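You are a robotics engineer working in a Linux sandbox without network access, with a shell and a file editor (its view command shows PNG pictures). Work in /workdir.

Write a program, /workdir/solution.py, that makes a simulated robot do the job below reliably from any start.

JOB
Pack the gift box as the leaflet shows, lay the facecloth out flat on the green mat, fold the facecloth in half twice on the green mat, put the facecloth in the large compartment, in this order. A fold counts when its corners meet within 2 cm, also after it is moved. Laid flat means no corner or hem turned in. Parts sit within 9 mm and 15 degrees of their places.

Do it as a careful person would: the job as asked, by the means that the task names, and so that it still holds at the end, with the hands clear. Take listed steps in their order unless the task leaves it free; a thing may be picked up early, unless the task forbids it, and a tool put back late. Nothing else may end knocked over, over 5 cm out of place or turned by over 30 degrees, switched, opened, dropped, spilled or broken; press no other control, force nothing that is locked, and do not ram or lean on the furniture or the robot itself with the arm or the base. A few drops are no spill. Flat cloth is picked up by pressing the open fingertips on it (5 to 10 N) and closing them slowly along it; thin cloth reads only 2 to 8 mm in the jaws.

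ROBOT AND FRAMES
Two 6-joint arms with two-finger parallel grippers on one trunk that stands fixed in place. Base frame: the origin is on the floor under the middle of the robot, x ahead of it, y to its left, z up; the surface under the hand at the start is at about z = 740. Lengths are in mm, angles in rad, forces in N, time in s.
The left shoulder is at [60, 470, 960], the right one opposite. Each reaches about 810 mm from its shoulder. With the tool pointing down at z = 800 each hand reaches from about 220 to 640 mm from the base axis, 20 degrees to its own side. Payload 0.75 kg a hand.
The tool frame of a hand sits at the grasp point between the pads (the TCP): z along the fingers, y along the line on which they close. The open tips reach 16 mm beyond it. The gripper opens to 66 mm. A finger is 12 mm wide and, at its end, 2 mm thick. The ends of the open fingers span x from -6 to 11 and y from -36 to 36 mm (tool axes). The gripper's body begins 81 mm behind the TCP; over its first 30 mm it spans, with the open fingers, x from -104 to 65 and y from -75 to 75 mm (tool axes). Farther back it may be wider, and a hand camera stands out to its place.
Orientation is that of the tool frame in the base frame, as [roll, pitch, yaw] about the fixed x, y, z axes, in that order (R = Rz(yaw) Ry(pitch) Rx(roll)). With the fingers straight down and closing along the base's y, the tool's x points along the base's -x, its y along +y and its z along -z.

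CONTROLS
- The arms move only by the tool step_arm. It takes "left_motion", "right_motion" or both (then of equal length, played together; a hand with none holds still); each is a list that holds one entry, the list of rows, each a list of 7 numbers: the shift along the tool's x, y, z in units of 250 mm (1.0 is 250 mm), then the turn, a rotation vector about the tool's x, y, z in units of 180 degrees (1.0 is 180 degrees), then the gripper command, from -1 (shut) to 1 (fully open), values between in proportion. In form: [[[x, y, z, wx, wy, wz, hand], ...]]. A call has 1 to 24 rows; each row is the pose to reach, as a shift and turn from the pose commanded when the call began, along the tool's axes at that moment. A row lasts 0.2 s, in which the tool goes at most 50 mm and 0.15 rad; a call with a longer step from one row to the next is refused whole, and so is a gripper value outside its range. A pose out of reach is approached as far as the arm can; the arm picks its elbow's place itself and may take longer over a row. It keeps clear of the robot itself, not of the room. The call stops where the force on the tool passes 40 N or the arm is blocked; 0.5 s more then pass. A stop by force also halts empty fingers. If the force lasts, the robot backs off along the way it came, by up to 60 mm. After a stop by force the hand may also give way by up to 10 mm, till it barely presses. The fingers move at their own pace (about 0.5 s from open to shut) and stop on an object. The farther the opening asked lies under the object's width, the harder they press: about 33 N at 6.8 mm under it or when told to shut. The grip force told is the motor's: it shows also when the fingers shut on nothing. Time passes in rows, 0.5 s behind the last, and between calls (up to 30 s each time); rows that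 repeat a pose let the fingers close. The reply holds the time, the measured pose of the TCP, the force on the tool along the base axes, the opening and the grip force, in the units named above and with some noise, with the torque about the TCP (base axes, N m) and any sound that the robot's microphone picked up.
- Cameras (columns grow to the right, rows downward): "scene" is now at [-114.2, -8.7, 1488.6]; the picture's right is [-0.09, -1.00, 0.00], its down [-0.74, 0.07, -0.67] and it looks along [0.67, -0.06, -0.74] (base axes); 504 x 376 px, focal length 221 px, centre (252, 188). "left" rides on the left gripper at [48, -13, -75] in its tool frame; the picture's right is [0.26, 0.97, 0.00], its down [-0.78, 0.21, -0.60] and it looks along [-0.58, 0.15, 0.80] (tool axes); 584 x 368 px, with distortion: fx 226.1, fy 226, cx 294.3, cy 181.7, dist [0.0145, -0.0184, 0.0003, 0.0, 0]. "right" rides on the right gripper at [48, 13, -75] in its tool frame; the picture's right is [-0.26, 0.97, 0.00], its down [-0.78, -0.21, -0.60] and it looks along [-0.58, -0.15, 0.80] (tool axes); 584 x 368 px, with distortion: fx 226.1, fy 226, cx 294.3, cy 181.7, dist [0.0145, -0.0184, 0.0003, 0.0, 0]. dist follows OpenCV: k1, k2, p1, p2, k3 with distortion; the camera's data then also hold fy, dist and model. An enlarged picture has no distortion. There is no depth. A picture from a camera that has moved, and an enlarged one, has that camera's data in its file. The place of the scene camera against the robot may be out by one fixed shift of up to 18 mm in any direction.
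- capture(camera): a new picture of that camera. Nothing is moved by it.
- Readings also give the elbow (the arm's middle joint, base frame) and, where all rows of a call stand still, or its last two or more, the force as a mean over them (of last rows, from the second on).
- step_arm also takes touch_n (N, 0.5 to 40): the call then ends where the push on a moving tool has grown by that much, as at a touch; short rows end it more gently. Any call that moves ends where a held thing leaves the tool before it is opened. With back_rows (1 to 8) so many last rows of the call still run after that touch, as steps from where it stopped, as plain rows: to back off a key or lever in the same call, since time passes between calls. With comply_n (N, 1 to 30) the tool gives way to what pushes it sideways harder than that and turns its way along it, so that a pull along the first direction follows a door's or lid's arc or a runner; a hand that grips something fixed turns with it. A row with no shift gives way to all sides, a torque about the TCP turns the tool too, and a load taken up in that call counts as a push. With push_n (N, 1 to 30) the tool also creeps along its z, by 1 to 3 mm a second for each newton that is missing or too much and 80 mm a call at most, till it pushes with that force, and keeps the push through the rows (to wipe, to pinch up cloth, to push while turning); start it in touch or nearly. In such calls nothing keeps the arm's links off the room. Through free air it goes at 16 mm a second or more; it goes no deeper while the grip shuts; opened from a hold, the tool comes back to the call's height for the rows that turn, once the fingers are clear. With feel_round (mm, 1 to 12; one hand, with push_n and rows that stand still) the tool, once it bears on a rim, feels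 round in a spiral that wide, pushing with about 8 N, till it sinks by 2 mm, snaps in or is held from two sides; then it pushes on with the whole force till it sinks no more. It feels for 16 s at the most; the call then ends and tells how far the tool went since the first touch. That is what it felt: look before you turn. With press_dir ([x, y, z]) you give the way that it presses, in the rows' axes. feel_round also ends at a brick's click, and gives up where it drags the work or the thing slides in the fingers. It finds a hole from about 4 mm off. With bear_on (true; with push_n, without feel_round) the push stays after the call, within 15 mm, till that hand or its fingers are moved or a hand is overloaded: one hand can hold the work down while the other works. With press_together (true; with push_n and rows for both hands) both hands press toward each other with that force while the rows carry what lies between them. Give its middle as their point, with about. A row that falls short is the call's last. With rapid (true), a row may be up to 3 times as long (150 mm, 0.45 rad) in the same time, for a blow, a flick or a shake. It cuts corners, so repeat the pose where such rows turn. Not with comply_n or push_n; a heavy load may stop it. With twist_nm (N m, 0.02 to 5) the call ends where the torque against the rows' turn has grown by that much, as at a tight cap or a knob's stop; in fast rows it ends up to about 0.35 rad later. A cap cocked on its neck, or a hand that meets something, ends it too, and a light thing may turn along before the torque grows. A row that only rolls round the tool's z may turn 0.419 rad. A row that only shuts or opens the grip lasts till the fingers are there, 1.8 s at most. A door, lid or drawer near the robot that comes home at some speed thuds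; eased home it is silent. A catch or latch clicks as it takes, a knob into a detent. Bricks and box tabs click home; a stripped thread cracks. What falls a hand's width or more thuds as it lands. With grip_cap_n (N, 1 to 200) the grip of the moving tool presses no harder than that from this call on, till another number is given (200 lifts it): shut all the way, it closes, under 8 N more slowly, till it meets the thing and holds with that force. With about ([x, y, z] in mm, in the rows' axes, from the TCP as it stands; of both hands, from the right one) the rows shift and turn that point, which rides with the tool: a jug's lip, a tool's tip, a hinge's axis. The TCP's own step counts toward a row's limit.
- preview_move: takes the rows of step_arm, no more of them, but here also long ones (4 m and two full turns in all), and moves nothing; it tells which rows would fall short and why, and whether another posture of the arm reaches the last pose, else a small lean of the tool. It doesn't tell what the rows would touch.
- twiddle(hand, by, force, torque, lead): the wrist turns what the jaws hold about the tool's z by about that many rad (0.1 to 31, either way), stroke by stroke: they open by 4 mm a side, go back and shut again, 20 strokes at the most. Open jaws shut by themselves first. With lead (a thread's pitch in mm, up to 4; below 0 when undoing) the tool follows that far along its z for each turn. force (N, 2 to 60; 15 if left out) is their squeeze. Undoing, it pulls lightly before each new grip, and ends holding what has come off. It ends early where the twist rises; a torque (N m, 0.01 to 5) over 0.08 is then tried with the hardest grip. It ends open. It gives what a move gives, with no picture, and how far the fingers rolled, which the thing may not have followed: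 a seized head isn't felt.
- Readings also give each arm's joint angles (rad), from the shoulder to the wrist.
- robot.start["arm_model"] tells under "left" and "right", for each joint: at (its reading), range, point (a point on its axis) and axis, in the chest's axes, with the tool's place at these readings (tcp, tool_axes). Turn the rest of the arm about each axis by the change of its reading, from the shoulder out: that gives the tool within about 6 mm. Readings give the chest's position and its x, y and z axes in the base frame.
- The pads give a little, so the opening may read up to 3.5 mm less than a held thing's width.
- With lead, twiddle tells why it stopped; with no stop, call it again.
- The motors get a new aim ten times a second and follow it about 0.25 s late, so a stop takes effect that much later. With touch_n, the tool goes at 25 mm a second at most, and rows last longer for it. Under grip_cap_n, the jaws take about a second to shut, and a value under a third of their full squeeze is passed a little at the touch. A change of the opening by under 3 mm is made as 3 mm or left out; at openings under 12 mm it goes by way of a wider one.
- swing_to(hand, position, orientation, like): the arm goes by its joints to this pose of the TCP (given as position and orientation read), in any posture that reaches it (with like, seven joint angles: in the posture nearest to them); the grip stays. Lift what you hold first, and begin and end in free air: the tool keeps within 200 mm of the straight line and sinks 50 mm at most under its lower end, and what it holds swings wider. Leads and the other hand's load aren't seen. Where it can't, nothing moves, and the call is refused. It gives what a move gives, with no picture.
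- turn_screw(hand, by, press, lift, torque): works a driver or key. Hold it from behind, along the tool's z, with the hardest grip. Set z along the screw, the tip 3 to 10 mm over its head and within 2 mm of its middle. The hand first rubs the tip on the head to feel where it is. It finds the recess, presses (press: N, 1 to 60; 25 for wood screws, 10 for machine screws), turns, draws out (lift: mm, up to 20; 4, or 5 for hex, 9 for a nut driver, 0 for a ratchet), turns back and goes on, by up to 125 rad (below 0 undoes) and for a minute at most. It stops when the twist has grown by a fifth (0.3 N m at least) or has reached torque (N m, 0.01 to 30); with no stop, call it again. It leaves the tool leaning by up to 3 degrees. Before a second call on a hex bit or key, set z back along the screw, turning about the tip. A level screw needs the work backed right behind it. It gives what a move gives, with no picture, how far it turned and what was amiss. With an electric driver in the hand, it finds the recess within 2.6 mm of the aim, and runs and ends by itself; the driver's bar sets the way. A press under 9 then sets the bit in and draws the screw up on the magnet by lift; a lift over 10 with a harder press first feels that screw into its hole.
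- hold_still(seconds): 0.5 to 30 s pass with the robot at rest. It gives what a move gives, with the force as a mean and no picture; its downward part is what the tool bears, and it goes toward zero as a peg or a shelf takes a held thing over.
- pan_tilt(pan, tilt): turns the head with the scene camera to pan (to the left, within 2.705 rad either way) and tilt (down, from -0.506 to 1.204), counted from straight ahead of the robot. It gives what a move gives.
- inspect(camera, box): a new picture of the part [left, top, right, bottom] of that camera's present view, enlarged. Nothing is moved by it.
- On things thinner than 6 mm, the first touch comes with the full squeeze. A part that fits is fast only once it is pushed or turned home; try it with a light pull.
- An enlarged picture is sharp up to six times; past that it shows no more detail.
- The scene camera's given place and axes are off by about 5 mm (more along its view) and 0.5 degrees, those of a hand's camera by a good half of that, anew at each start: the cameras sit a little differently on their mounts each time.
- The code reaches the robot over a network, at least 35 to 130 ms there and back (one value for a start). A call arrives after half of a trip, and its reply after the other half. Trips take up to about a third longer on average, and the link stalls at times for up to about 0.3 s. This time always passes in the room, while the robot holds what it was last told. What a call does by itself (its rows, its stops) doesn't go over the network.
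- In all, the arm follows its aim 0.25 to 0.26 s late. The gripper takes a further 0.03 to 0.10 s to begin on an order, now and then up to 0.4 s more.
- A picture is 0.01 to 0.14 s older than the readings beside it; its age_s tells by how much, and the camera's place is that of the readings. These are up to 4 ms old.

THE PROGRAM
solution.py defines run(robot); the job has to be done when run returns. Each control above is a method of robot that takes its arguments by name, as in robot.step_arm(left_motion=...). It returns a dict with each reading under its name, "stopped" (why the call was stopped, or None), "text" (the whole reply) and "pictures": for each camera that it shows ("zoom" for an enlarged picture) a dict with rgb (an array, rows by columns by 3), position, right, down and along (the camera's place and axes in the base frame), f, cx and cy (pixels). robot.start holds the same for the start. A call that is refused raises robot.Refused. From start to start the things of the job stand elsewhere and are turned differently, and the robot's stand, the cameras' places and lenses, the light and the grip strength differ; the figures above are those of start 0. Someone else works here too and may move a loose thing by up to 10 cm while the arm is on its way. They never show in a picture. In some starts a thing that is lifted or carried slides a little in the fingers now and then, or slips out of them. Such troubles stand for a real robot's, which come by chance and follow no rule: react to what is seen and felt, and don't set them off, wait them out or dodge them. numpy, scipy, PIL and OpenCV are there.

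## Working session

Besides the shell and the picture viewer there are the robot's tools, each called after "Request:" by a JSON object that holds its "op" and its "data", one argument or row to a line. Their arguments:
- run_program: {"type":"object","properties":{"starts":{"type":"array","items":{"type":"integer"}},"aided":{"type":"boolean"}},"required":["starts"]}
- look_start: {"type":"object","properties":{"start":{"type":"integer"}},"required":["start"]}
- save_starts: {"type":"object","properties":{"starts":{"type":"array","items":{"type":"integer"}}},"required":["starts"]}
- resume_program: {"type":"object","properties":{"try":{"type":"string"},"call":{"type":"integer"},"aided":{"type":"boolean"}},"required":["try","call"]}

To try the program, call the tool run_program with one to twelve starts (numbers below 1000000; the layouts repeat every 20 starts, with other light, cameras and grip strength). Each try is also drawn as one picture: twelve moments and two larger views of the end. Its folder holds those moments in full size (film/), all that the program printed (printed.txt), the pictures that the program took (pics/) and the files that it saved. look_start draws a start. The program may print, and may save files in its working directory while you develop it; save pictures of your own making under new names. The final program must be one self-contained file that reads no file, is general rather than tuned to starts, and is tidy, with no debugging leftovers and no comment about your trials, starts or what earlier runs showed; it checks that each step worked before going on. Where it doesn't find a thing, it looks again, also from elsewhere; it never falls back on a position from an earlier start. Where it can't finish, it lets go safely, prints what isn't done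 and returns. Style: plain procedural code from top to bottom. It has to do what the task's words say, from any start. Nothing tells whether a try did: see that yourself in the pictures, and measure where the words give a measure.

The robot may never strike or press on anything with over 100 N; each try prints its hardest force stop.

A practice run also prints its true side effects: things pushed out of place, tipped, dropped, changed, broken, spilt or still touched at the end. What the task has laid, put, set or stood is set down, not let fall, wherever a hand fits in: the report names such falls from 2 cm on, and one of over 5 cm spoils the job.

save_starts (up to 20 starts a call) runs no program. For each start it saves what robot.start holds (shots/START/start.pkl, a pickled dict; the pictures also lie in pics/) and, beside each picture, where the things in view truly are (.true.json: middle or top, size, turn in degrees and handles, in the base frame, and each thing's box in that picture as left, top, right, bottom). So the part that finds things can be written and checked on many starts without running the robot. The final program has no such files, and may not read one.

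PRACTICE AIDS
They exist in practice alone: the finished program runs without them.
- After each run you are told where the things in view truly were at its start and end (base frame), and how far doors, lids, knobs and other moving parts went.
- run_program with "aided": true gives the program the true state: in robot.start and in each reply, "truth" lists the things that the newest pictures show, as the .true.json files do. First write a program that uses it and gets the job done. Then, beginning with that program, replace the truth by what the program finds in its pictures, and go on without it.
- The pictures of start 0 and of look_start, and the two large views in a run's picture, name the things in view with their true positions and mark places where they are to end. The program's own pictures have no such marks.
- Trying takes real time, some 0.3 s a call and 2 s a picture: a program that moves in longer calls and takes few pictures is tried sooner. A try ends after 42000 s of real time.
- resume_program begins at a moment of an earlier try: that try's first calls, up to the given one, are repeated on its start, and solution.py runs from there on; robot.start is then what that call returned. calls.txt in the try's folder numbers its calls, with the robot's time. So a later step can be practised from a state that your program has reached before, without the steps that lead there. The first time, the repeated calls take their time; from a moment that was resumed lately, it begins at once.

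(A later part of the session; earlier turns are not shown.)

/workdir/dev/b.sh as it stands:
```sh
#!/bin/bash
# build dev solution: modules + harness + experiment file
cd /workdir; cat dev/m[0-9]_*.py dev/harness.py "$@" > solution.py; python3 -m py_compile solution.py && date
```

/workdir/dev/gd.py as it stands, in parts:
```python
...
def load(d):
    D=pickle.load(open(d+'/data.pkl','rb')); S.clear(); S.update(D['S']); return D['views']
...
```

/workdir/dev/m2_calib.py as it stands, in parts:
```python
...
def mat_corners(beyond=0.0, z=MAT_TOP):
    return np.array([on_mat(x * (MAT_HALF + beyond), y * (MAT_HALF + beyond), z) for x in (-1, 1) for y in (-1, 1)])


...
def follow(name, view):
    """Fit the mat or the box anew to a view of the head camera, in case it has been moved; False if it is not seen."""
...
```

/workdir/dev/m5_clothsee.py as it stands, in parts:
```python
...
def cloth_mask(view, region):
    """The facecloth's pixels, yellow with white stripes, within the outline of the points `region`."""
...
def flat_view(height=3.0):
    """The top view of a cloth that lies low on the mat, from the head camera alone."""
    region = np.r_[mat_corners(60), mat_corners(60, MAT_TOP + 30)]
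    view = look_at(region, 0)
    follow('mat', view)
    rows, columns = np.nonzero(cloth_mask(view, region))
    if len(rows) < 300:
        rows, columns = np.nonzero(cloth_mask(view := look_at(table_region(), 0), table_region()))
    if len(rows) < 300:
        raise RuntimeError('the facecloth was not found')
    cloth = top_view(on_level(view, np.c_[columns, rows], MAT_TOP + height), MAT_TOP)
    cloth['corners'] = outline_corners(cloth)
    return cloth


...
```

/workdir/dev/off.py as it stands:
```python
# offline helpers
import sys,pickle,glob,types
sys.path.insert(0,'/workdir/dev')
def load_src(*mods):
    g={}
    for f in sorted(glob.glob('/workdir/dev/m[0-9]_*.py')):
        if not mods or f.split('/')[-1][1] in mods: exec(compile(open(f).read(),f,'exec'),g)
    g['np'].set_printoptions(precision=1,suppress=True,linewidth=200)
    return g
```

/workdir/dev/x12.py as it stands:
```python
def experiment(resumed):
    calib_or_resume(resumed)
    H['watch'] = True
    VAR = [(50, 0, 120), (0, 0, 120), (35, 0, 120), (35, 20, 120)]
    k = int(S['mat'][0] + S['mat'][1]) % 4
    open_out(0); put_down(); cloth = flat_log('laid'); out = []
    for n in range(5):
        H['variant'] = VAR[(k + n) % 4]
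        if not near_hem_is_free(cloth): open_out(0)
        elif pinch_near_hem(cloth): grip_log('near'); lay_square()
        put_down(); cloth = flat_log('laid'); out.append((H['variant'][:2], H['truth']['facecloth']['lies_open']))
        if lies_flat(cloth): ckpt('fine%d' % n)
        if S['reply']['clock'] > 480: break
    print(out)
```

View /workdir/v/a.png

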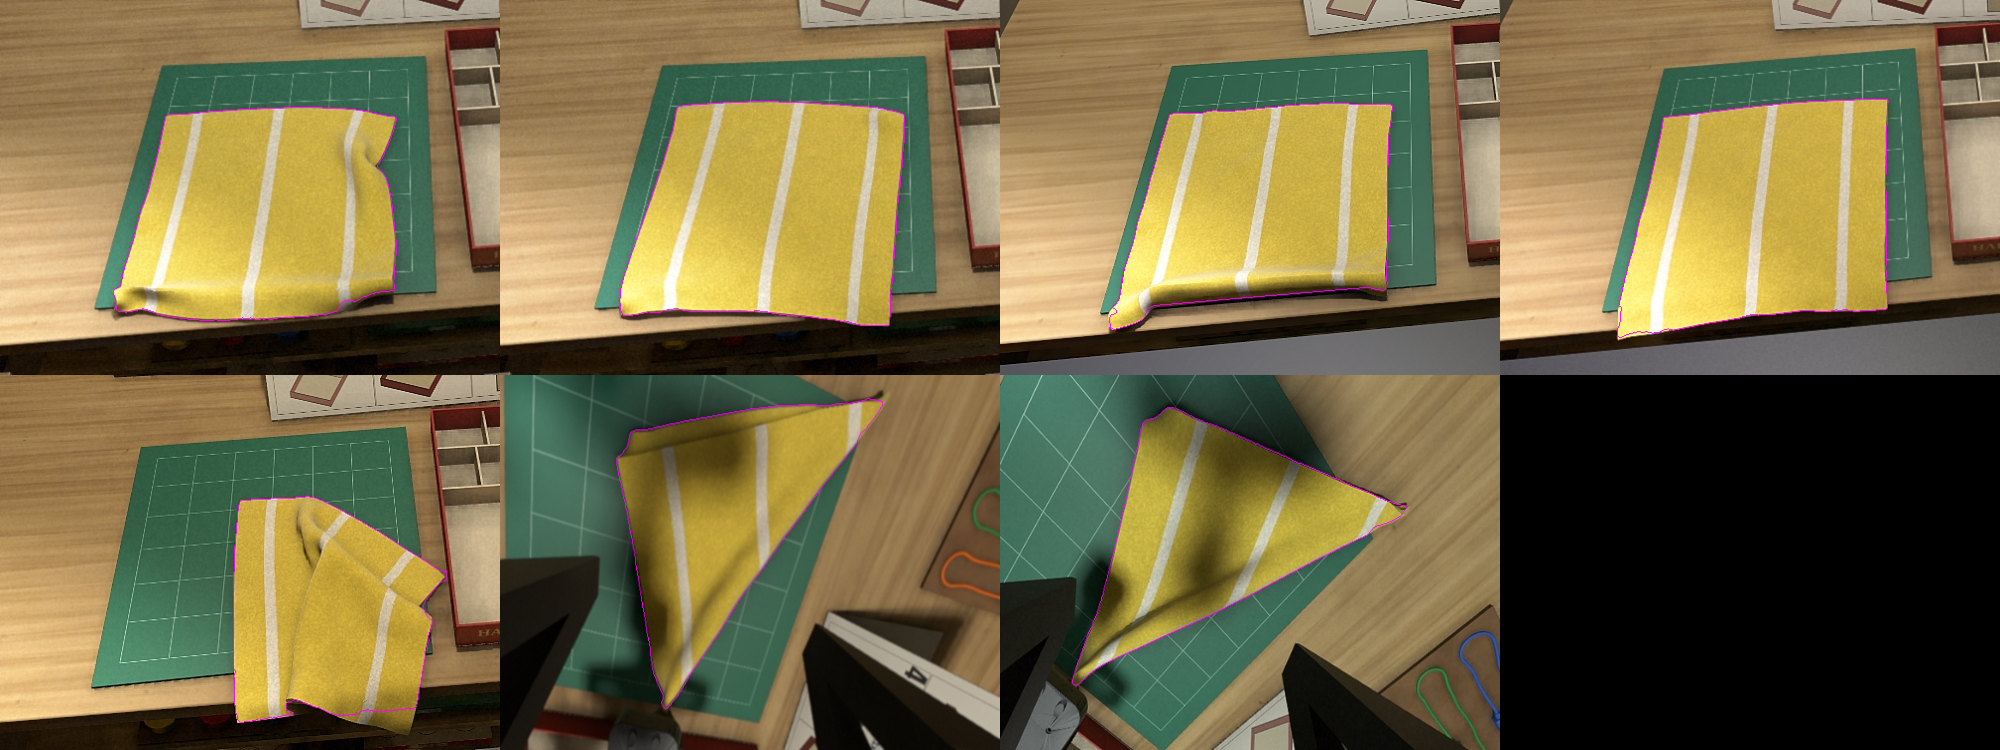

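```bash
cd /workdir && sed -i 's/(50, 0, 120), (0, 0, 120), (35, 0, 120), (35, 20, 120)/(42, 0, 120), (0, 0, 120), (25, 0, 120), (35, 20, 120)/' dev/x12.py && sed -i 's/region = np.r_\[mat_corners(60), mat_corners(60, MAT_TOP + 30)\]/region = np.r_[mat_corners(60), mat_corners(60, MAT_TOP + 30)]/; s/rows, columns = np.nonzero(cloth_mask(view, region))\n    if len(rows) < 300:\n        rows/XX/' dev/m5_clothsee.py && python3 - <<'EOF'
p='/workdir/dev/m5_clothsee.py'; s=open(p).read()
s=s.replace('''    follow('mat', view)
    rows, columns = np.nonzero(cloth_mask(view, region))
''','''    follow('mat', view)
    rows, columns = np.nonzero(cloth_mask(view, mat_corners(120)))
''')
open(p,'w').write(s)
EOF
dev/b.sh dev/x_common.py dev/x12.py; grep -n "CKPT\|pinch\|first\|tip\|STOP\|TEXT" runs/029_start3/log.txt | sed -n 8,32p | cut -c1-170
```

```text
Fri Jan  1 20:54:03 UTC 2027
35:[129 226s 529r] first {'left': (2.4, 33.1, [200, 28, 251, 379])}
36:[130 226s 539r] STOP step_arm stopped in row 10 (left hand): the held thing left the tool; the commanded pose is now the measured one
47:[150 271s 613r] pinch 3 [(0.0, 25.5, 1.5, -2.7), (0.0, 26.0, 3.4, -2.9)]
48:[154 278s 628r] pinch 6 [(0.0, 25.0, 3.2, -3.1), (0.0, 23.0, 6.4, -2.9)]
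49:[158 284s 642r] pinch 9 [(0.0, 25.6, 13.4, -3.0), (0.0, 25.6, 16.7, 3.7)]
61:[184 325s 711r] pinch 3 [(0.0, 23.7, 8.1, 4.3)]
62:[188 332s 737r] pinch 6 [(3.5, 33.0, 10.7, 3.6)]
63:[189 333s 745r] first {'left': (3.3, 32.9, [169, 28, 158, 342])}
64:[191 336s 767r] STOP step_arm stopped in row 3 (left hand): the held thing left the tool; the commanded pose is now the measured one
75:[210 372s 853r] pinch 3 [(4.3, 32.8, 11.5, 4.7)]
76:[211 374s 861r] first {'left': (4.2, 32.7, [187, 240, 222, 62])}
77:[219 388s 925r] tip [359.    4.9 949.3] residual 28.166109075221822 true [344.9  60.5 967. ] ring 112
78:[226 397s 972r] tip [384.9  81.2 914.8] residual 1.7831791251465237 true [387.   79.4 911. ] ring 181
83:[254 444s 1199r] pinch 3 [(4.7, 33.0, 10.2, 4.3)]
97:[276 488s 1334r] CKPT fine 276
```

Request:
{"op": "run_program", "data": {
  "starts": [8,12,15,18],
  "aided": true
}}

```text
start 8: the program ran to its end; ended at 28 s after 22 calls; force stops 0; side effects: none; picture: runs/030_start8/film.png
truly, at the start (base frame, mm): gift box middle [451.0, -225.0, 760.0], turned -90.0 degrees; squid can middle [516.0, -382.0, 790.0], turned 160.0 degrees; meat loaf can middle [320.0, -400.0, 790.0], turned 6.0 degrees; bean can middle [396.0, -422.0, 790.0], turned -9.0 degrees; soap pack middle [484.0, -496.0, 790.0], turned 111.0 degrees; candle pack middle [405.0, -503.0, 801.0], turned 89.0 degrees; coffee pack middle [580.0, -493.0, 791.0], turned -88.0 degrees; biscuit pack middle [500.0, -577.0, 790.0], turned 83.0 degrees; facecloth middle [531.0, 82.0, 766.0], its own corners [[522.0, 150.0, 763.0], [565.0, 90.0, 746.0], [597.0, 130.0, 759.0], [409.0, 15.0, 751.0]], 23% lying open; green mat top [440.0, 92.0, 744.0], turned -88.0 degrees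; large compartment top [384.0, -225.0, 743.0], turned -90.0 degrees; green mat middle [440.0, 92.0, 742.0], turned -88.0 degrees; gift goods board middle [451.0, -445.0, 743.0], turned -90.0 degrees
truly, at the end (base frame, mm): gift box middle [451.0, -225.0, 760.0], turned -90.0 degrees; squid can middle [516.0, -382.0, 790.0], turned 160.0 degrees; meat loaf can middle [320.0, -400.0, 790.0], turned 6.0 degrees; bean can middle [396.0, -422.0, 790.0], turned -9.0 degrees; soap pack middle [484.0, -496.0, 790.0], turned 111.0 degrees; candle pack middle [405.0, -503.0, 801.0], turned 89.0 degrees; coffee pack middle [580.0, -493.0, 791.0], turned -88.0 degrees; biscuit pack middle [500.0, -577.0, 790.0], turned 83.0 degrees; facecloth middle [531.0, 82.0, 766.0], its own corners [[522.0, 150.0, 763.0], [565.0, 90.0, 746.0], [597.0, 130.0, 759.0], [409.0, 15.0, 751.0]], 23% lying open; green mat top [440.0, 92.0, 744.0], turned -88.0 degrees; large compartment top [384.0, -225.0, 743.0], turned -90.0 degrees; green mat middle [440.0, 92.0, 742.0], turned -88.0 degrees; gift goods board middle [451.0, -445.0, 743.0], turned -90.0 degrees
RuntimeError: the left hand could not be calibrated

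start 12: the program ran to its end; ended at 396 s after 217 calls; force stops 3, the hardest at 46 N; side effects: none; picture: runs/030_start12/film.png
truly, at the start (base frame, mm): gift box middle [468.0, -123.0, 760.0], turned -91.0 degrees; squid can middle [551.0, -303.0, 790.0], turned -120.0 degrees; meat loaf can middle [323.0, -312.0, 790.0], turned -44.0 degrees; bean can middle [474.0, -302.0, 790.0], turned 177.0 degrees; soap pack middle [307.0, -480.0, 784.0], turned 123.0 degrees; candle pack middle [322.0, -393.0, 801.0], turned -94.0 degrees; coffee pack middle [580.0, -393.0, 791.0], turned -88.0 degrees; biscuit pack middle [422.0, -499.0, 759.0], turned 72.0 degrees; facecloth middle [488.0, 134.0, 767.0], its own corners [[472.0, 202.0, 769.0], [519.0, 145.0, 746.0], [536.0, 192.0, 775.0], [376.0, 63.0, 747.0]], 24% lying open; green mat top [450.0, 197.0, 744.0], turned -89.0 degrees; large compartment top [401.0, -122.0, 743.0], turned -91.0 degrees; gift goods board middle [451.0, -345.0, 743.0], turned -90.0 degrees; green mat middle [450.0, 197.0, 742.0], turned -89.0 degrees
truly, at the end (base frame, mm): gift box middle [468.0, -123.0, 760.0], turned -91.0 degrees; squid can middle [551.0, -303.0, 790.0], turned -120.0 degrees; meat loaf can middle [323.0, -312.0, 790.0], turned -44.0 degrees; bean can middle [474.0, -302.0, 790.0], turned 177.0 degrees; soap pack middle [307.0, -480.0, 784.0], turned 123.0 degrees; candle pack middle [322.0, -393.0, 801.0], turned -94.0 degrees; coffee pack middle [580.0, -393.0, 791.0], turned -88.0 degrees; biscuit pack middle [422.0, -499.0, 759.0], turned 72.0 degrees; facecloth middle [371.0, 193.0, 753.0], its own corners [[492.0, 44.0, 751.0], [305.0, 63.0, 770.0], [311.0, 343.0, 763.0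], [505.0, 327.0, 751.0]], 75% lying open; green mat top [450.0, 196.0, 744.0], turned -89.0 degrees; large compartment top [401.0, -122.0, 743.0], turned -91.0 degrees
[((0, 0), 0.9), ((25, 0), 0.89), ((35, 20), 0.83), ((42, 0), 0.79), ((0, 0), 0.75)]

start 15: the program ran to its end; ended at 176 s after 126 calls; force stops 0; side effects: face towel is still touched; picture: runs/030_start15/film.png
truly, at the start (base frame, mm): gift box middle [452.0, -174.0, 760.0], turned -89.0 degrees; squid can middle [551.0, -353.0, 790.0], turned -120.0 degrees; meat loaf can middle [366.0, -360.0, 790.0], turned 105.0 degrees; bean can middle [451.0, -353.0, 790.0], turned -40.0 degrees; soap pack middle [442.0, -447.0, 790.0], turned 71.0 degrees; candle pack middle [358.0, -524.0, 795.0], turned -111.0 degrees; coffee pack middle [580.0, -443.0, 791.0], turned -88.0 degrees; biscuit pack middle [467.0, -529.0, 790.0], turned -129.0 degrees; facecloth middle [437.0, 134.0, 767.0], its own corners [[428.0, 204.0, 763.0], [472.0, 142.0, 746.0], [503.0, 182.0, 770.0], [323.0, 71.0, 748.0]], 23% lying open; green mat top [442.0, 175.0, 744.0], turned -86.0 degrees; large compartment top [384.0, -175.0, 743.0], turned -89.0 degrees; green mat middle [442.0, 175.0, 742.0], turned -86.0 degrees; gift goods board middle [451.0, -395.0, 743.0], turned -90.0 degrees
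truly, at the end (base frame, mm): gift box middle [452.0, -174.0, 760.0], turned -89.0 degrees; squid can middle [551.0, -353.0, 790.0], turned -120.0 degrees; meat loaf can middle [366.0, -360.0, 790.0], turned 105.0 degrees; bean can middle [451.0, -353.0, 790.0], turned -40.0 degrees; soap pack middle [442.0, -447.0, 790.0], turned 71.0 degrees; candle pack middle [358.0, -524.0, 795.0], turned -111.0 degrees; coffee pack middle [580.0, -443.0, 791.0], turned -88.0 degrees; biscuit pack middle [467.0, -529.0, 790.0], turned -129.0 degrees; facecloth middle [362.0, 108.0, 1109.0], its own corners [[322.0, 118.0, 1029.0], [392.0, 64.0, 923.0], [365.0, 172.0, 1069.0], [354.0, 134.0, 1266.0]], 15% lying open; green mat top [442.0, 175.0, 744.0], turned -86.0 degrees; large compartment top [384.0, -175.0, 743.0], turned -89.0 degrees
TypeError: slice indices must be integers or None or have an __index__ method

start 18: the program ran to its end; ended at 184 s after 103 calls; force stops 0; side effects: face towel is still touched; picture: runs/030_start18/film.png
truly, at the start (base frame, mm): gift box middle [445.0, -123.0, 760.0], turned -89.0 degrees; squid can middle [551.0, -303.0, 790.0], turned -120.0 degrees; meat loaf can middle [373.0, -469.0, 784.0], turned -175.0 degrees; bean can middle [466.0, -482.0, 784.0], turned -127.0 degrees; soap pack middle [349.0, -306.0, 790.0], turned 148.0 degrees; candle pack middle [469.0, -288.0, 801.0], turned -165.0 degrees; coffee pack middle [580.0, -393.0, 791.0], turned -88.0 degrees; biscuit pack middle [370.0, -383.0, 796.0], turned -104.0 degrees; facecloth middle [448.0, 152.0, 767.0], its own corners [[435.0, 224.0, 773.0], [479.0, 172.0, 746.0], [498.0, 213.0, 771.0], [345.0, 48.0, 749.0]], 24% lying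 open; green mat top [446.0, 197.0, 744.0], turned -87.0 degrees; large compartment top [377.0, -125.0, 743.0], turned -89.0 degrees; gift goods board middle [451.0, -345.0, 743.0], turned -90.0 degrees; green mat middle [446.0, 197.0, 742.0], turned -87.0 degrees
truly, at the end (base frame, mm): gift box middle [445.0, -123.0, 760.0], turned -89.0 degrees; squid can middle [551.0, -303.0, 790.0], turned -120.0 degrees; meat loaf can middle [373.0, -469.0, 784.0], turned -175.0 degrees; bean can middle [466.0, -482.0, 784.0], turned -127.0 degrees; soap pack middle [349.0, -306.0, 790.0], turned 148.0 degrees; candle pack middle [469.0, -288.0, 801.0], turned -165.0 degrees; coffee pack middle [580.0, -393.0, 791.0], turned -88.0 degrees; biscuit pack middle [370.0, -383.0, 796.0], turned -104.0 degrees; facecloth middle [551.0, 98.0, 858.0], its own corners [[581.0, 24.0, 787.0], [568.0, 58.0, 1026.0], [583.0, 36.0, 810.0], [518.0, 199.0, 747.0]], 17% lying open; green mat top [446.0, 197.0, 744.0], turned -87.0 degrees; large compartment top [377.0, -125.0, 743.0], turned -89.0 degrees; gift leaflet middle [777.0, -3.0, 873.0], turned -95.0 degrees; green mat middle [446.0, 197.0, 742.0], turned -87.0 degrees
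TypeError: slice indices must be integers or None or have an __index__ method
```

```bash
cd /workdir; rm -f v/a.png; python3 dev/sheet.py 030 'down|laid' 330 6 12; for s in 15 18; do echo == $s; grep -v "\] cloth \|\] mat \|weak\| mid \| now \|short\|pressed\|TEXT\|gauge\|calib\|File\|\^" runs/030_start$s/log.txt | cut -c1-150 | head -22; done; grep "STOP\|lay \|near\|stretch" runs/030_start12/log.txt | cut -c1-170
```

```text
(1980, 492)
== 15
[39 69s 66r] CKPT cal 39
[46 75s 73r] survey area 0.24 [([510, 73], 7.6, 21), ([443, 205], 9.7, 19), ([376, 209], 11.2, 44), ([505, 182], 13.9, 43), ([416, 76], 17.5, 50)]
[51 84s 99r] pinch 3 [(4.8, 33.2, 2.6, 5.2)]
[52 85s 105r] first {'left': (4.8, 32.8, [153, 149, 191, 13])}
[61 100s 192r] tip [386.8  66.  928.3] residual 1.828468168306015 true [386.2  62.5 926. ] ring 260
[72 112s 268r] tip [383.1  64.  926.7] residual 3.5875064210889125 true [387.2  65.5 926. ] ring 299
[82 124s 337r] tip [385.6  73.  928.6] residual 5.115300289612324 true [387.2  66.5 925. ] ring 272
[88 128s 365r] tip [385.5  65.3 925.6] residual 0.9507735401810065 true [387.2  66.5 925. ] ring 289
[99 140s 435r] tip [384.9  68.3 926.2] residual 3.470425962392555 true [389.2  66.5 925. ] ring 265
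[110 152s 495r] tip [389.9  79.8 929.3] residual 3.9136301157017397 true [391.2  66.5 925. ] ring 228
[121 164s 546r] tip [391.   91.3 931.5] residual 2.8443049481653753 true [384.2  67.5 923. ] ring 239
[126 176s 595r] Traceback (most recent call last):
    experiment(begin(robot))
    open_out(0); put_down(); cloth = flat_log('laid'); out = []
    go(hand, [hold_pose(hand, on_mat(x, y, MAT_TOP + min(z, 340)), S['aim'][hand][3]) for x, y, z in stops[height < 120:]], step=20)
TypeError: slice indices must be integers or None or have an __index__ method

[126 176s 595r] end
== 18
[39 70s 66r] CKPT cal 39
[46 76s 74r] survey area 0.26 [([499, 219], 12.4, 33), ([538, 120], 12.9, 44), ([389, 238], 13.9, 51), ([347, 55], 15.5, 37)]
[52 92s 122r] pinch 3 [(3.4, 16.1, 7.9, 6.2)]
[53 94s 130r] first {'left': (2.5, 25.4, [181, 166, 193, 39])}
[62 113s 209r] tip [297.3 138.  933.4] residual 1.4464023290186785 true [294.4 141.1 931. ] ring 300
[69 120s 242r] tip [352.4 108.6 891.2] residual 1.5191371259939255 true [349.6 113.6 889. ] ring 351
[74 131s 290r] took {'left': (2.2, 25.5, [275, 338, 176, 61]), 'right': (3.2, 4.5, [141, 27, 195, 262])}
[80 141s 332r] stretch 406.48953425035626 384.77413907837285
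[92 157s 409r] survey area 0.46 [([375, 262], 1.7, 6), ([584, 298], 9.9, 22), ([584, 397], 9.9, 25), ([465, 56], 20.9, 74), ([494, 75], 23.7, 73)]
[96 168s 474r] pinch 3 [(3.8, 7.7, 16.2, 4.0)]
[97 170s 481r] apex {'left': (2.9, 5.3, [21, 232, 74, 231]), 'right': (3.1, 4.2, [233, 22, 223, 363])}
[99 176s 510r] stretch 227.88467607618634 231.92133129373264
[103 184s 548r] Traceback (most recent call last):
    experiment(begin(robot))
    open_out(0); put_down(); cloth = flat_log('laid'); out = []
    go(hand, [hold_pose(hand, on_mat(x, y, MAT_TOP + min(z, 340)), S['aim'][hand][3]) for x, y, z in stops[height < 120:]], step=20)
TypeError: slice indices must be integers or None or have an __index__ method

[103 184s 548r] end
[76 122s 282r] stretch 408.32605134642847 384.28196938391716
[92 147s 432r] STOP step_arm stopped in row 3 (left hand): the held thing left the tool; the commanded pose is now the measured one
[107 180s 643r] stretch 261.94329576683674 242.83168425519608
[111 188s 686r] lay 35 0 120 [-141.8 -117.4  762.6] [-135.7  123.6  758.5] [ 90.3 -25.6  19.7] [-89.7 -35.   -0.2]
[121 210s 738r] near {'left': (6.1, 19.3, [289, 244, 14, 249]), 'right': (4.9, 19.5, [153, 19, 246, 350])}
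[123 215s 761r] stretch 245 231.34386166704437
[127 223s 805r] lay 0 0 120 [-137.4 -121.3  758.1] [-136.   113.8  759.8] [90.3  0.9  1.8] [-89.7   0.    0. ]
[136 240s 839r] STOP step_arm stopped in row 2 (left hand): the held thing left the tool; the commanded pose is now the measured one
[140 252s 910r] near {'left': (4.1, 29.1, [341, 255, 32, 227]), 'right': (4.6, 28.7, [211, 22, 249, 335])}
[145 259s 944r] stretch 263 252.38419643436185
[149 267s 986r] lay 25 0 120 [-138.3 -120.4  758.6] [-137.3  132.8  759.8] [ 90.3 -19.   12.5] [-89.7 -25.   -0.1]
[158 284s 1019r] STOP step_arm stopped in row 2 (left hand): the force on the tool passed its limit at 46 N (the readings are from after the stop); the commanded pose is 
[160 289s 1046r] near {'left': (3.8, 28.7, [341, 261, 41, 217]), 'right': (8.1, 27.3, [201, 20, 261, 329])}
[165 296s 1081r] stretch 263 253.40153309625765
[170 305s 1135r] lay 35 20 120 [-126.8 -119.3  761.9] [-126.1  134.8  759.6] [ 90.3 -25.3  19.6] [-89.7 -35.   -0.2]
[179 322s 1172r] STOP step_arm stopped in row 2 (left hand): the force on the tool passed its limit at 44 N (the readings are from after the stop); the commanded pose is 
[181 331s 1232r] near {'left': (9.3, 24.3, [344, 254, 12, 204]), 'right': (6.7, 14.5, [187, 11, 252, 313])}
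[186 338s 1266r] stretch 263 252.74701971503242
[190 346s 1309r] lay 42 0 120 [-139.8 -121.4  755.9] [-137.   133.3  758.5] [ 90.3 -30.9  23.3] [-89.7 -42.   -0.2]
[199 364s 1347r] STOP step_arm stopped in row 4 (left hand): the force on the tool passed its limit at 45 N (the readings are from after the stop); the commanded pose is 
[203 370s 1380r] near {'left': (9.0, 22.7, [335, 260, 16, 196]), 'right': (6.1, 29.1, [187, 16, 257, 318])}
[208 377s 1414r] stretch 263 249.79826226397032
[212 386s 1455r] lay 0 0 120 [-139.4 -117.9  760.4] [-136.4  133.6  760.4] [90.3  0.9  1.8] [-89.7   0.    0. ]
```

View /workdir/v/a.png

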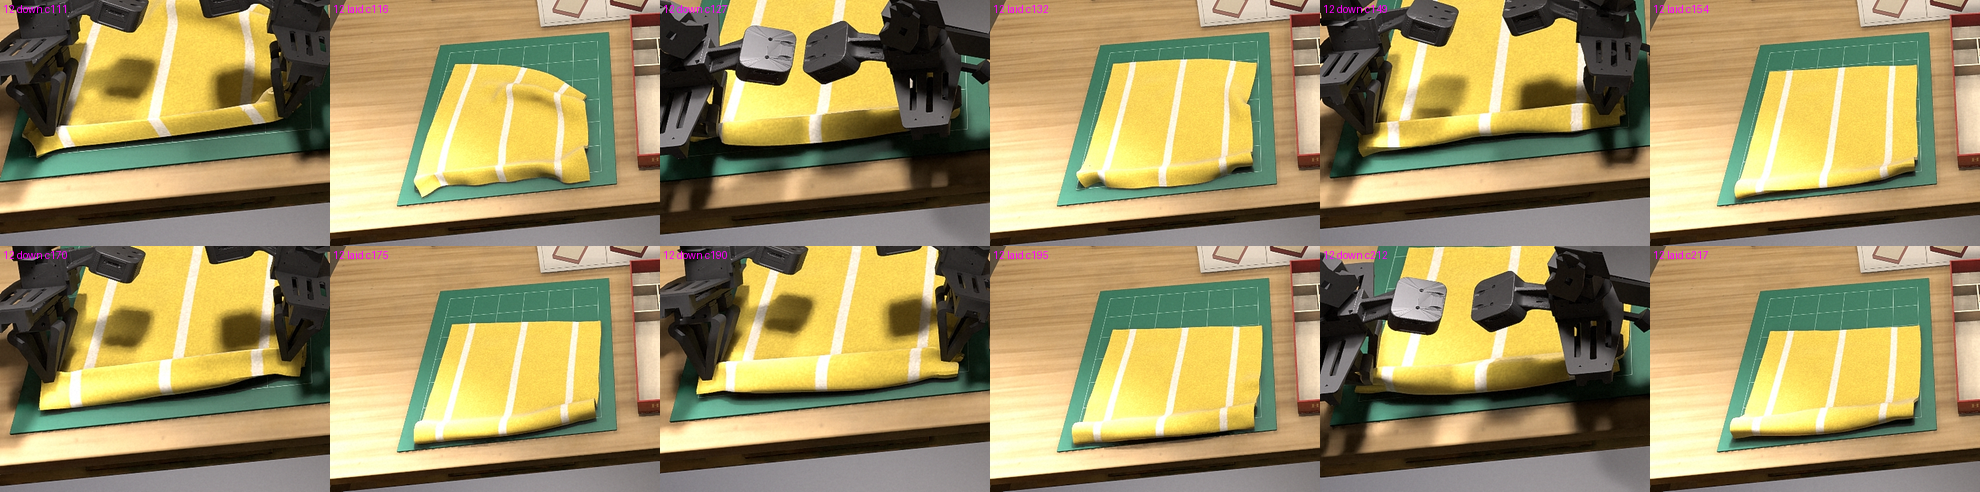

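```bash
cd /workdir
grep -h "weak\| mid \| now " runs/029_*/log.txt runs/030_*/log.txt | cut -d']' -f2- | tr '\n' ' ' | sed 's/weak/\nweak/g' | head -14; cat > dev/t29.py <<'EOF'
from gd import *
V=load('/workdir/runs/030_start8'); ims=[cv2.resize(v['view']['rgb'][...,::-1],(400,260)) for v in V[1:2]+V[4:11]]
V=load('/workdir/runs/030_start15'); vs=[v for v in V if v['view']['name']=='right' and v['call']>55]
ims+=[cv2.resize(v['view']['rgb'][::-1,::-1,::-1],(400,260)) for v in vs[:3]+vs[-1:]]
cv2.imwrite('/workdir/v/a.png',np.vstack([np.hstack(ims[k:k+4]) for k in range(0,len(ims),4)]))
EOF
rm -f v/a.png; cd dev; python3 t29.py; sed -n 60,73p ../runs/030_start15/calls.txt | cut -c1-160
```

```text
 STOP step_arm stopped in row 3 (left hand): the held thing left the tool; the commanded pose is now the measured one  
weak [(8.3, 3.0)]   mid [(8.3, 3.0)]   now [(8.3, 4.0)]  
weak [(8.3, 4.0)]  STOP step_arm stopped in row 2 (left hand): the held thing left the tool; the commanded pose is now the measured one   mid [(3.4, 0.1)]   now [(0.0, 21.7)]  
weak [(5.3, 5.0)]   mid [(4.6, 10.8)]   now [(4.0, 27.0)]  STOP step_arm stopped in row 3 (left hand): the held thing left the tool; the commanded pose is now the measured one  
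weak [(4.9, 8.9)]   mid [(5.3, 7.9)]   now [(4.0, 32.8)]  STOP step_arm stopped in row 10 (left hand): the held thing left the tool; the commanded pose is now the measured one  STOP step_arm stopped in row 3 (left hand): the held thing left the tool; the commanded pose is now the measured one  
weak [(6.7, 11.0)]   mid [(5.1, 10.6)]   now [(4.3, 32.8)]  STOP step_arm stopped in row 3 (left hand): the held thing left the tool; the commanded pose is now the measured one  STOP step_arm stopped in row 8 (left hand): the held thing left the tool; the commanded pose is now the measured one  STOP step_arm stopped in row 2 (left hand): the held thing left the tool; the commanded pose is now the measured one  
weak [(6.8, 10.8)]   mid [(6.2, 20.6)]   now [(4.1, 33.6)]  STOP step_arm stopped in row 3 (left hand): the held thing left the tool; the commanded pose is now the measured one  STOP step_arm stopped in row 2 (left hand): the held thing left the tool; the commanded pose is now the measured one  STOP step_arm stopped in row 3 (left hand): the held thing left the tool; the commanded pose is now the measured one  
weak [(6.4, 13.0)]   mid [(6.4, 13.1)]   now [(6.4, 13.5)]  
weak [(6.4, 13.5)]   mid [(6.1, 12.3)]   now [(6.1, 12.4)]  
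weak [(6.1, 12.4)]   mid [(5.5, 7.3)]   now [(4.6, 29.1)]  STOP step_arm stopped in row 2 (left hand): the held thing left the tool; the commanded pose is now the measured one  
weak [(8.4, 5.1)]   mid [(5.8, 9.7)]   now [(4.6, 29.2)]  STOP step_arm stopped in row 2 (left hand): the force on the tool passed its limit at 46 N (the readings are from after the stop); the commanded pose is now the measured one  STOP step_arm stopped in row 2 (left hand): the force on the tool passed its limit at 44 N (the readings are from after the stop); the commanded pose is now the measured one  STOP step_arm stopped in row 4 (left hand): the force on the tool passed its limit at 45 N (the readings are from after the stop); the commanded pose is now the measured one  
weak [(7.8, 7.9)]   mid [(7.0, 15.4)]   now [(6.1, 28.8)]  STOP step_arm stopped in row 2 (left hand): the held thing left the tool; the commanded pose is now the measured one  
weak [(6.5, 6.3)]   mid [(3.6, 16.8)]   now [(3.4, 16.1)]  STOP step_arm stopped in row 6 (left hand): the held thing left the tool; the commanded pose is now the measured one 60 100.2 s step_arm
61 100.3 s capture
62 101.5 s step_arm
63 102.2 s step_arm
64 104.4 s step_arm
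65 106.1 s step_arm
66 107.5 s step_arm
67 109.2 s step_arm
68 109.2 s capture
69 110.8 s step_arm
70 110.9 s capture
71 112.2 s step_arm
72 112.3 s capture
73 113.5 s step_arm
```

View /workdir/v/a.png

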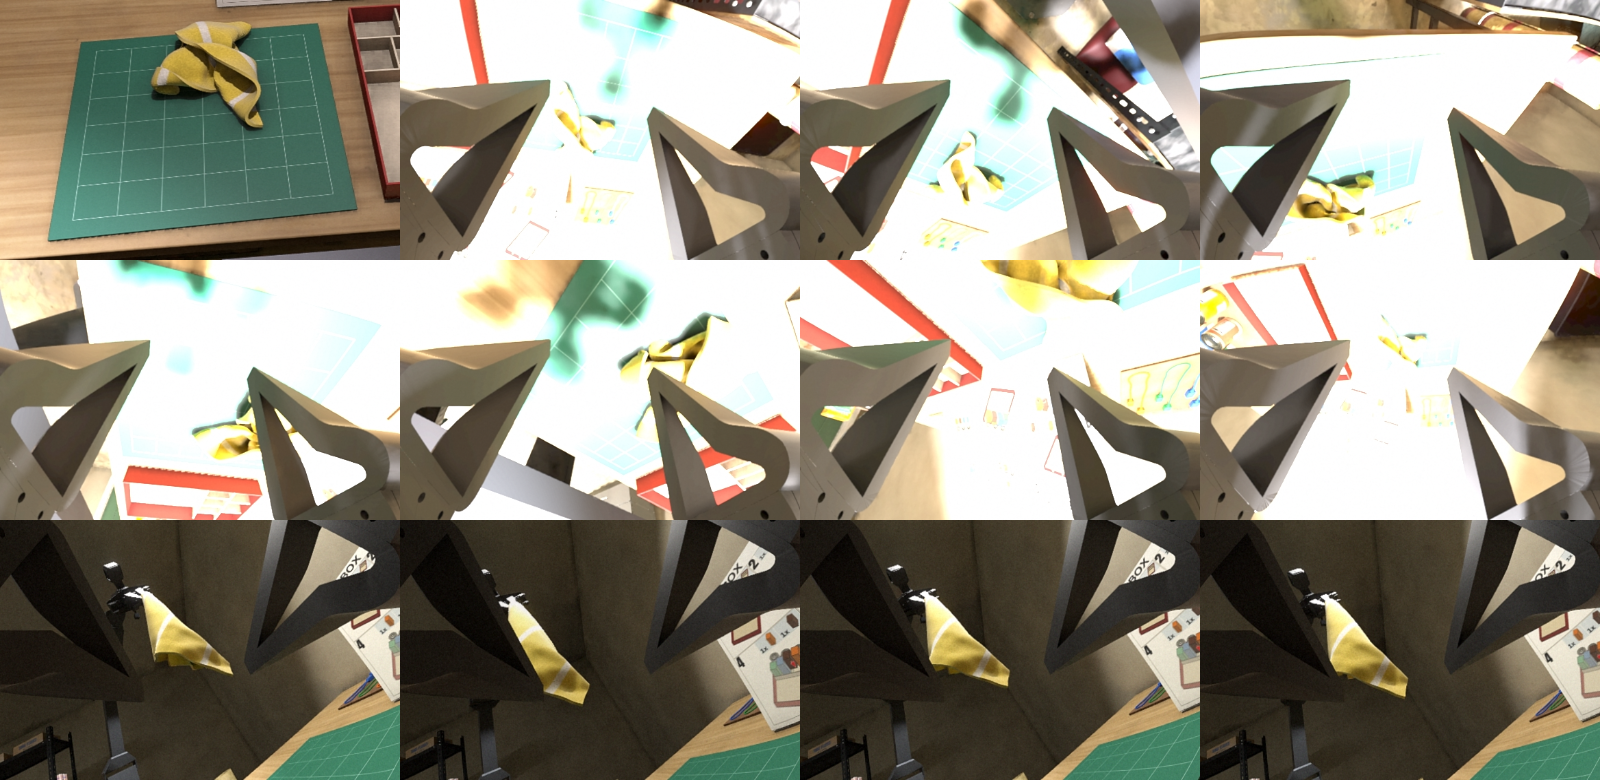

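```bash
cd /workdir && rm -f v/a.png && python3 - <<'EOF'
import numpy as np, cv2, glob, pickle, re
ims=[]
for n in range(20):
    row=[]
    for c in ('left','right'):
        im=cv2.imread(f'/workdir/shots/{n}/pics/000_{c}.png'); row.append(cv2.resize(im,(190,120)))
        cv2.putText(row[-1],'%d %s %.0f'%(n,c[0],im.mean()),(3,14),0,0.45,(255,0,255),1)
    ims.append(np.hstack(row))
cv2.imwrite('v/a.png',np.vstack([np.hstack(ims[k:k+4]) for k in range(0,20,4)]))
seen={}
for d in sorted(glob.glob('runs/0*_start*')):
    s=int(re.findall(r'start(\d+)',d)[0])
    if s in seen: continue
    try: V=pickle.load(open(d+'/data.pkl','rb'))['views']
    except Exception: continue
    try:
        o={c:[v['view']['rgb'] for v in V if v['view']['name']==c and v['call']<39][:7] for c in('left','right','scene')}
        if len(o['left'])>3: seen[s]=' '.join('%s %3.0f/%2.0f%%'%(c[0],np.mean([i.mean() for i in o[c]]),100*np.mean([(i.max(2)>250).mean() for i in o[c]])) for c in o if o[c])
    except Exception: pass
for s in sorted(seen): print(s,seen[s])
EOF
```

```text
0 l  93/ 4% s 106/ 1%
1 l  90/ 0% s 117/ 4%
2 l  85/ 4% r  79/ 1% s  93/ 0%
3 l  82/ 0% r  74/ 0% s  93/ 1%
4 l  87/ 3% r  82/ 1% s  98/ 1%
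5 l  75/ 3% r  80/ 3% s  88/ 0%
6 l  86/ 1% r  91/ 4% s  96/ 0%
7 l  85/ 4% r  75/ 1% s  95/ 0%
8 l 188/55% s  99/ 0%
9 l  87/ 4% r  85/ 2% s  96/ 0%
10 l  83/ 1% r  86/ 2% s  83/ 0%
11 l  91/ 6% s  97/ 1%
12 l 108/11% r  98/ 6% s 125/ 7%
13 l 105/15% r  90/ 1% s 120/ 4%
15 l  86/ 3% r  85/ 2% s  96/ 0%
17 l 112/12% r 102/ 9% s 113/ 1%
18 l  96/ 2% r  95/ 9% s 128/ 3%
```

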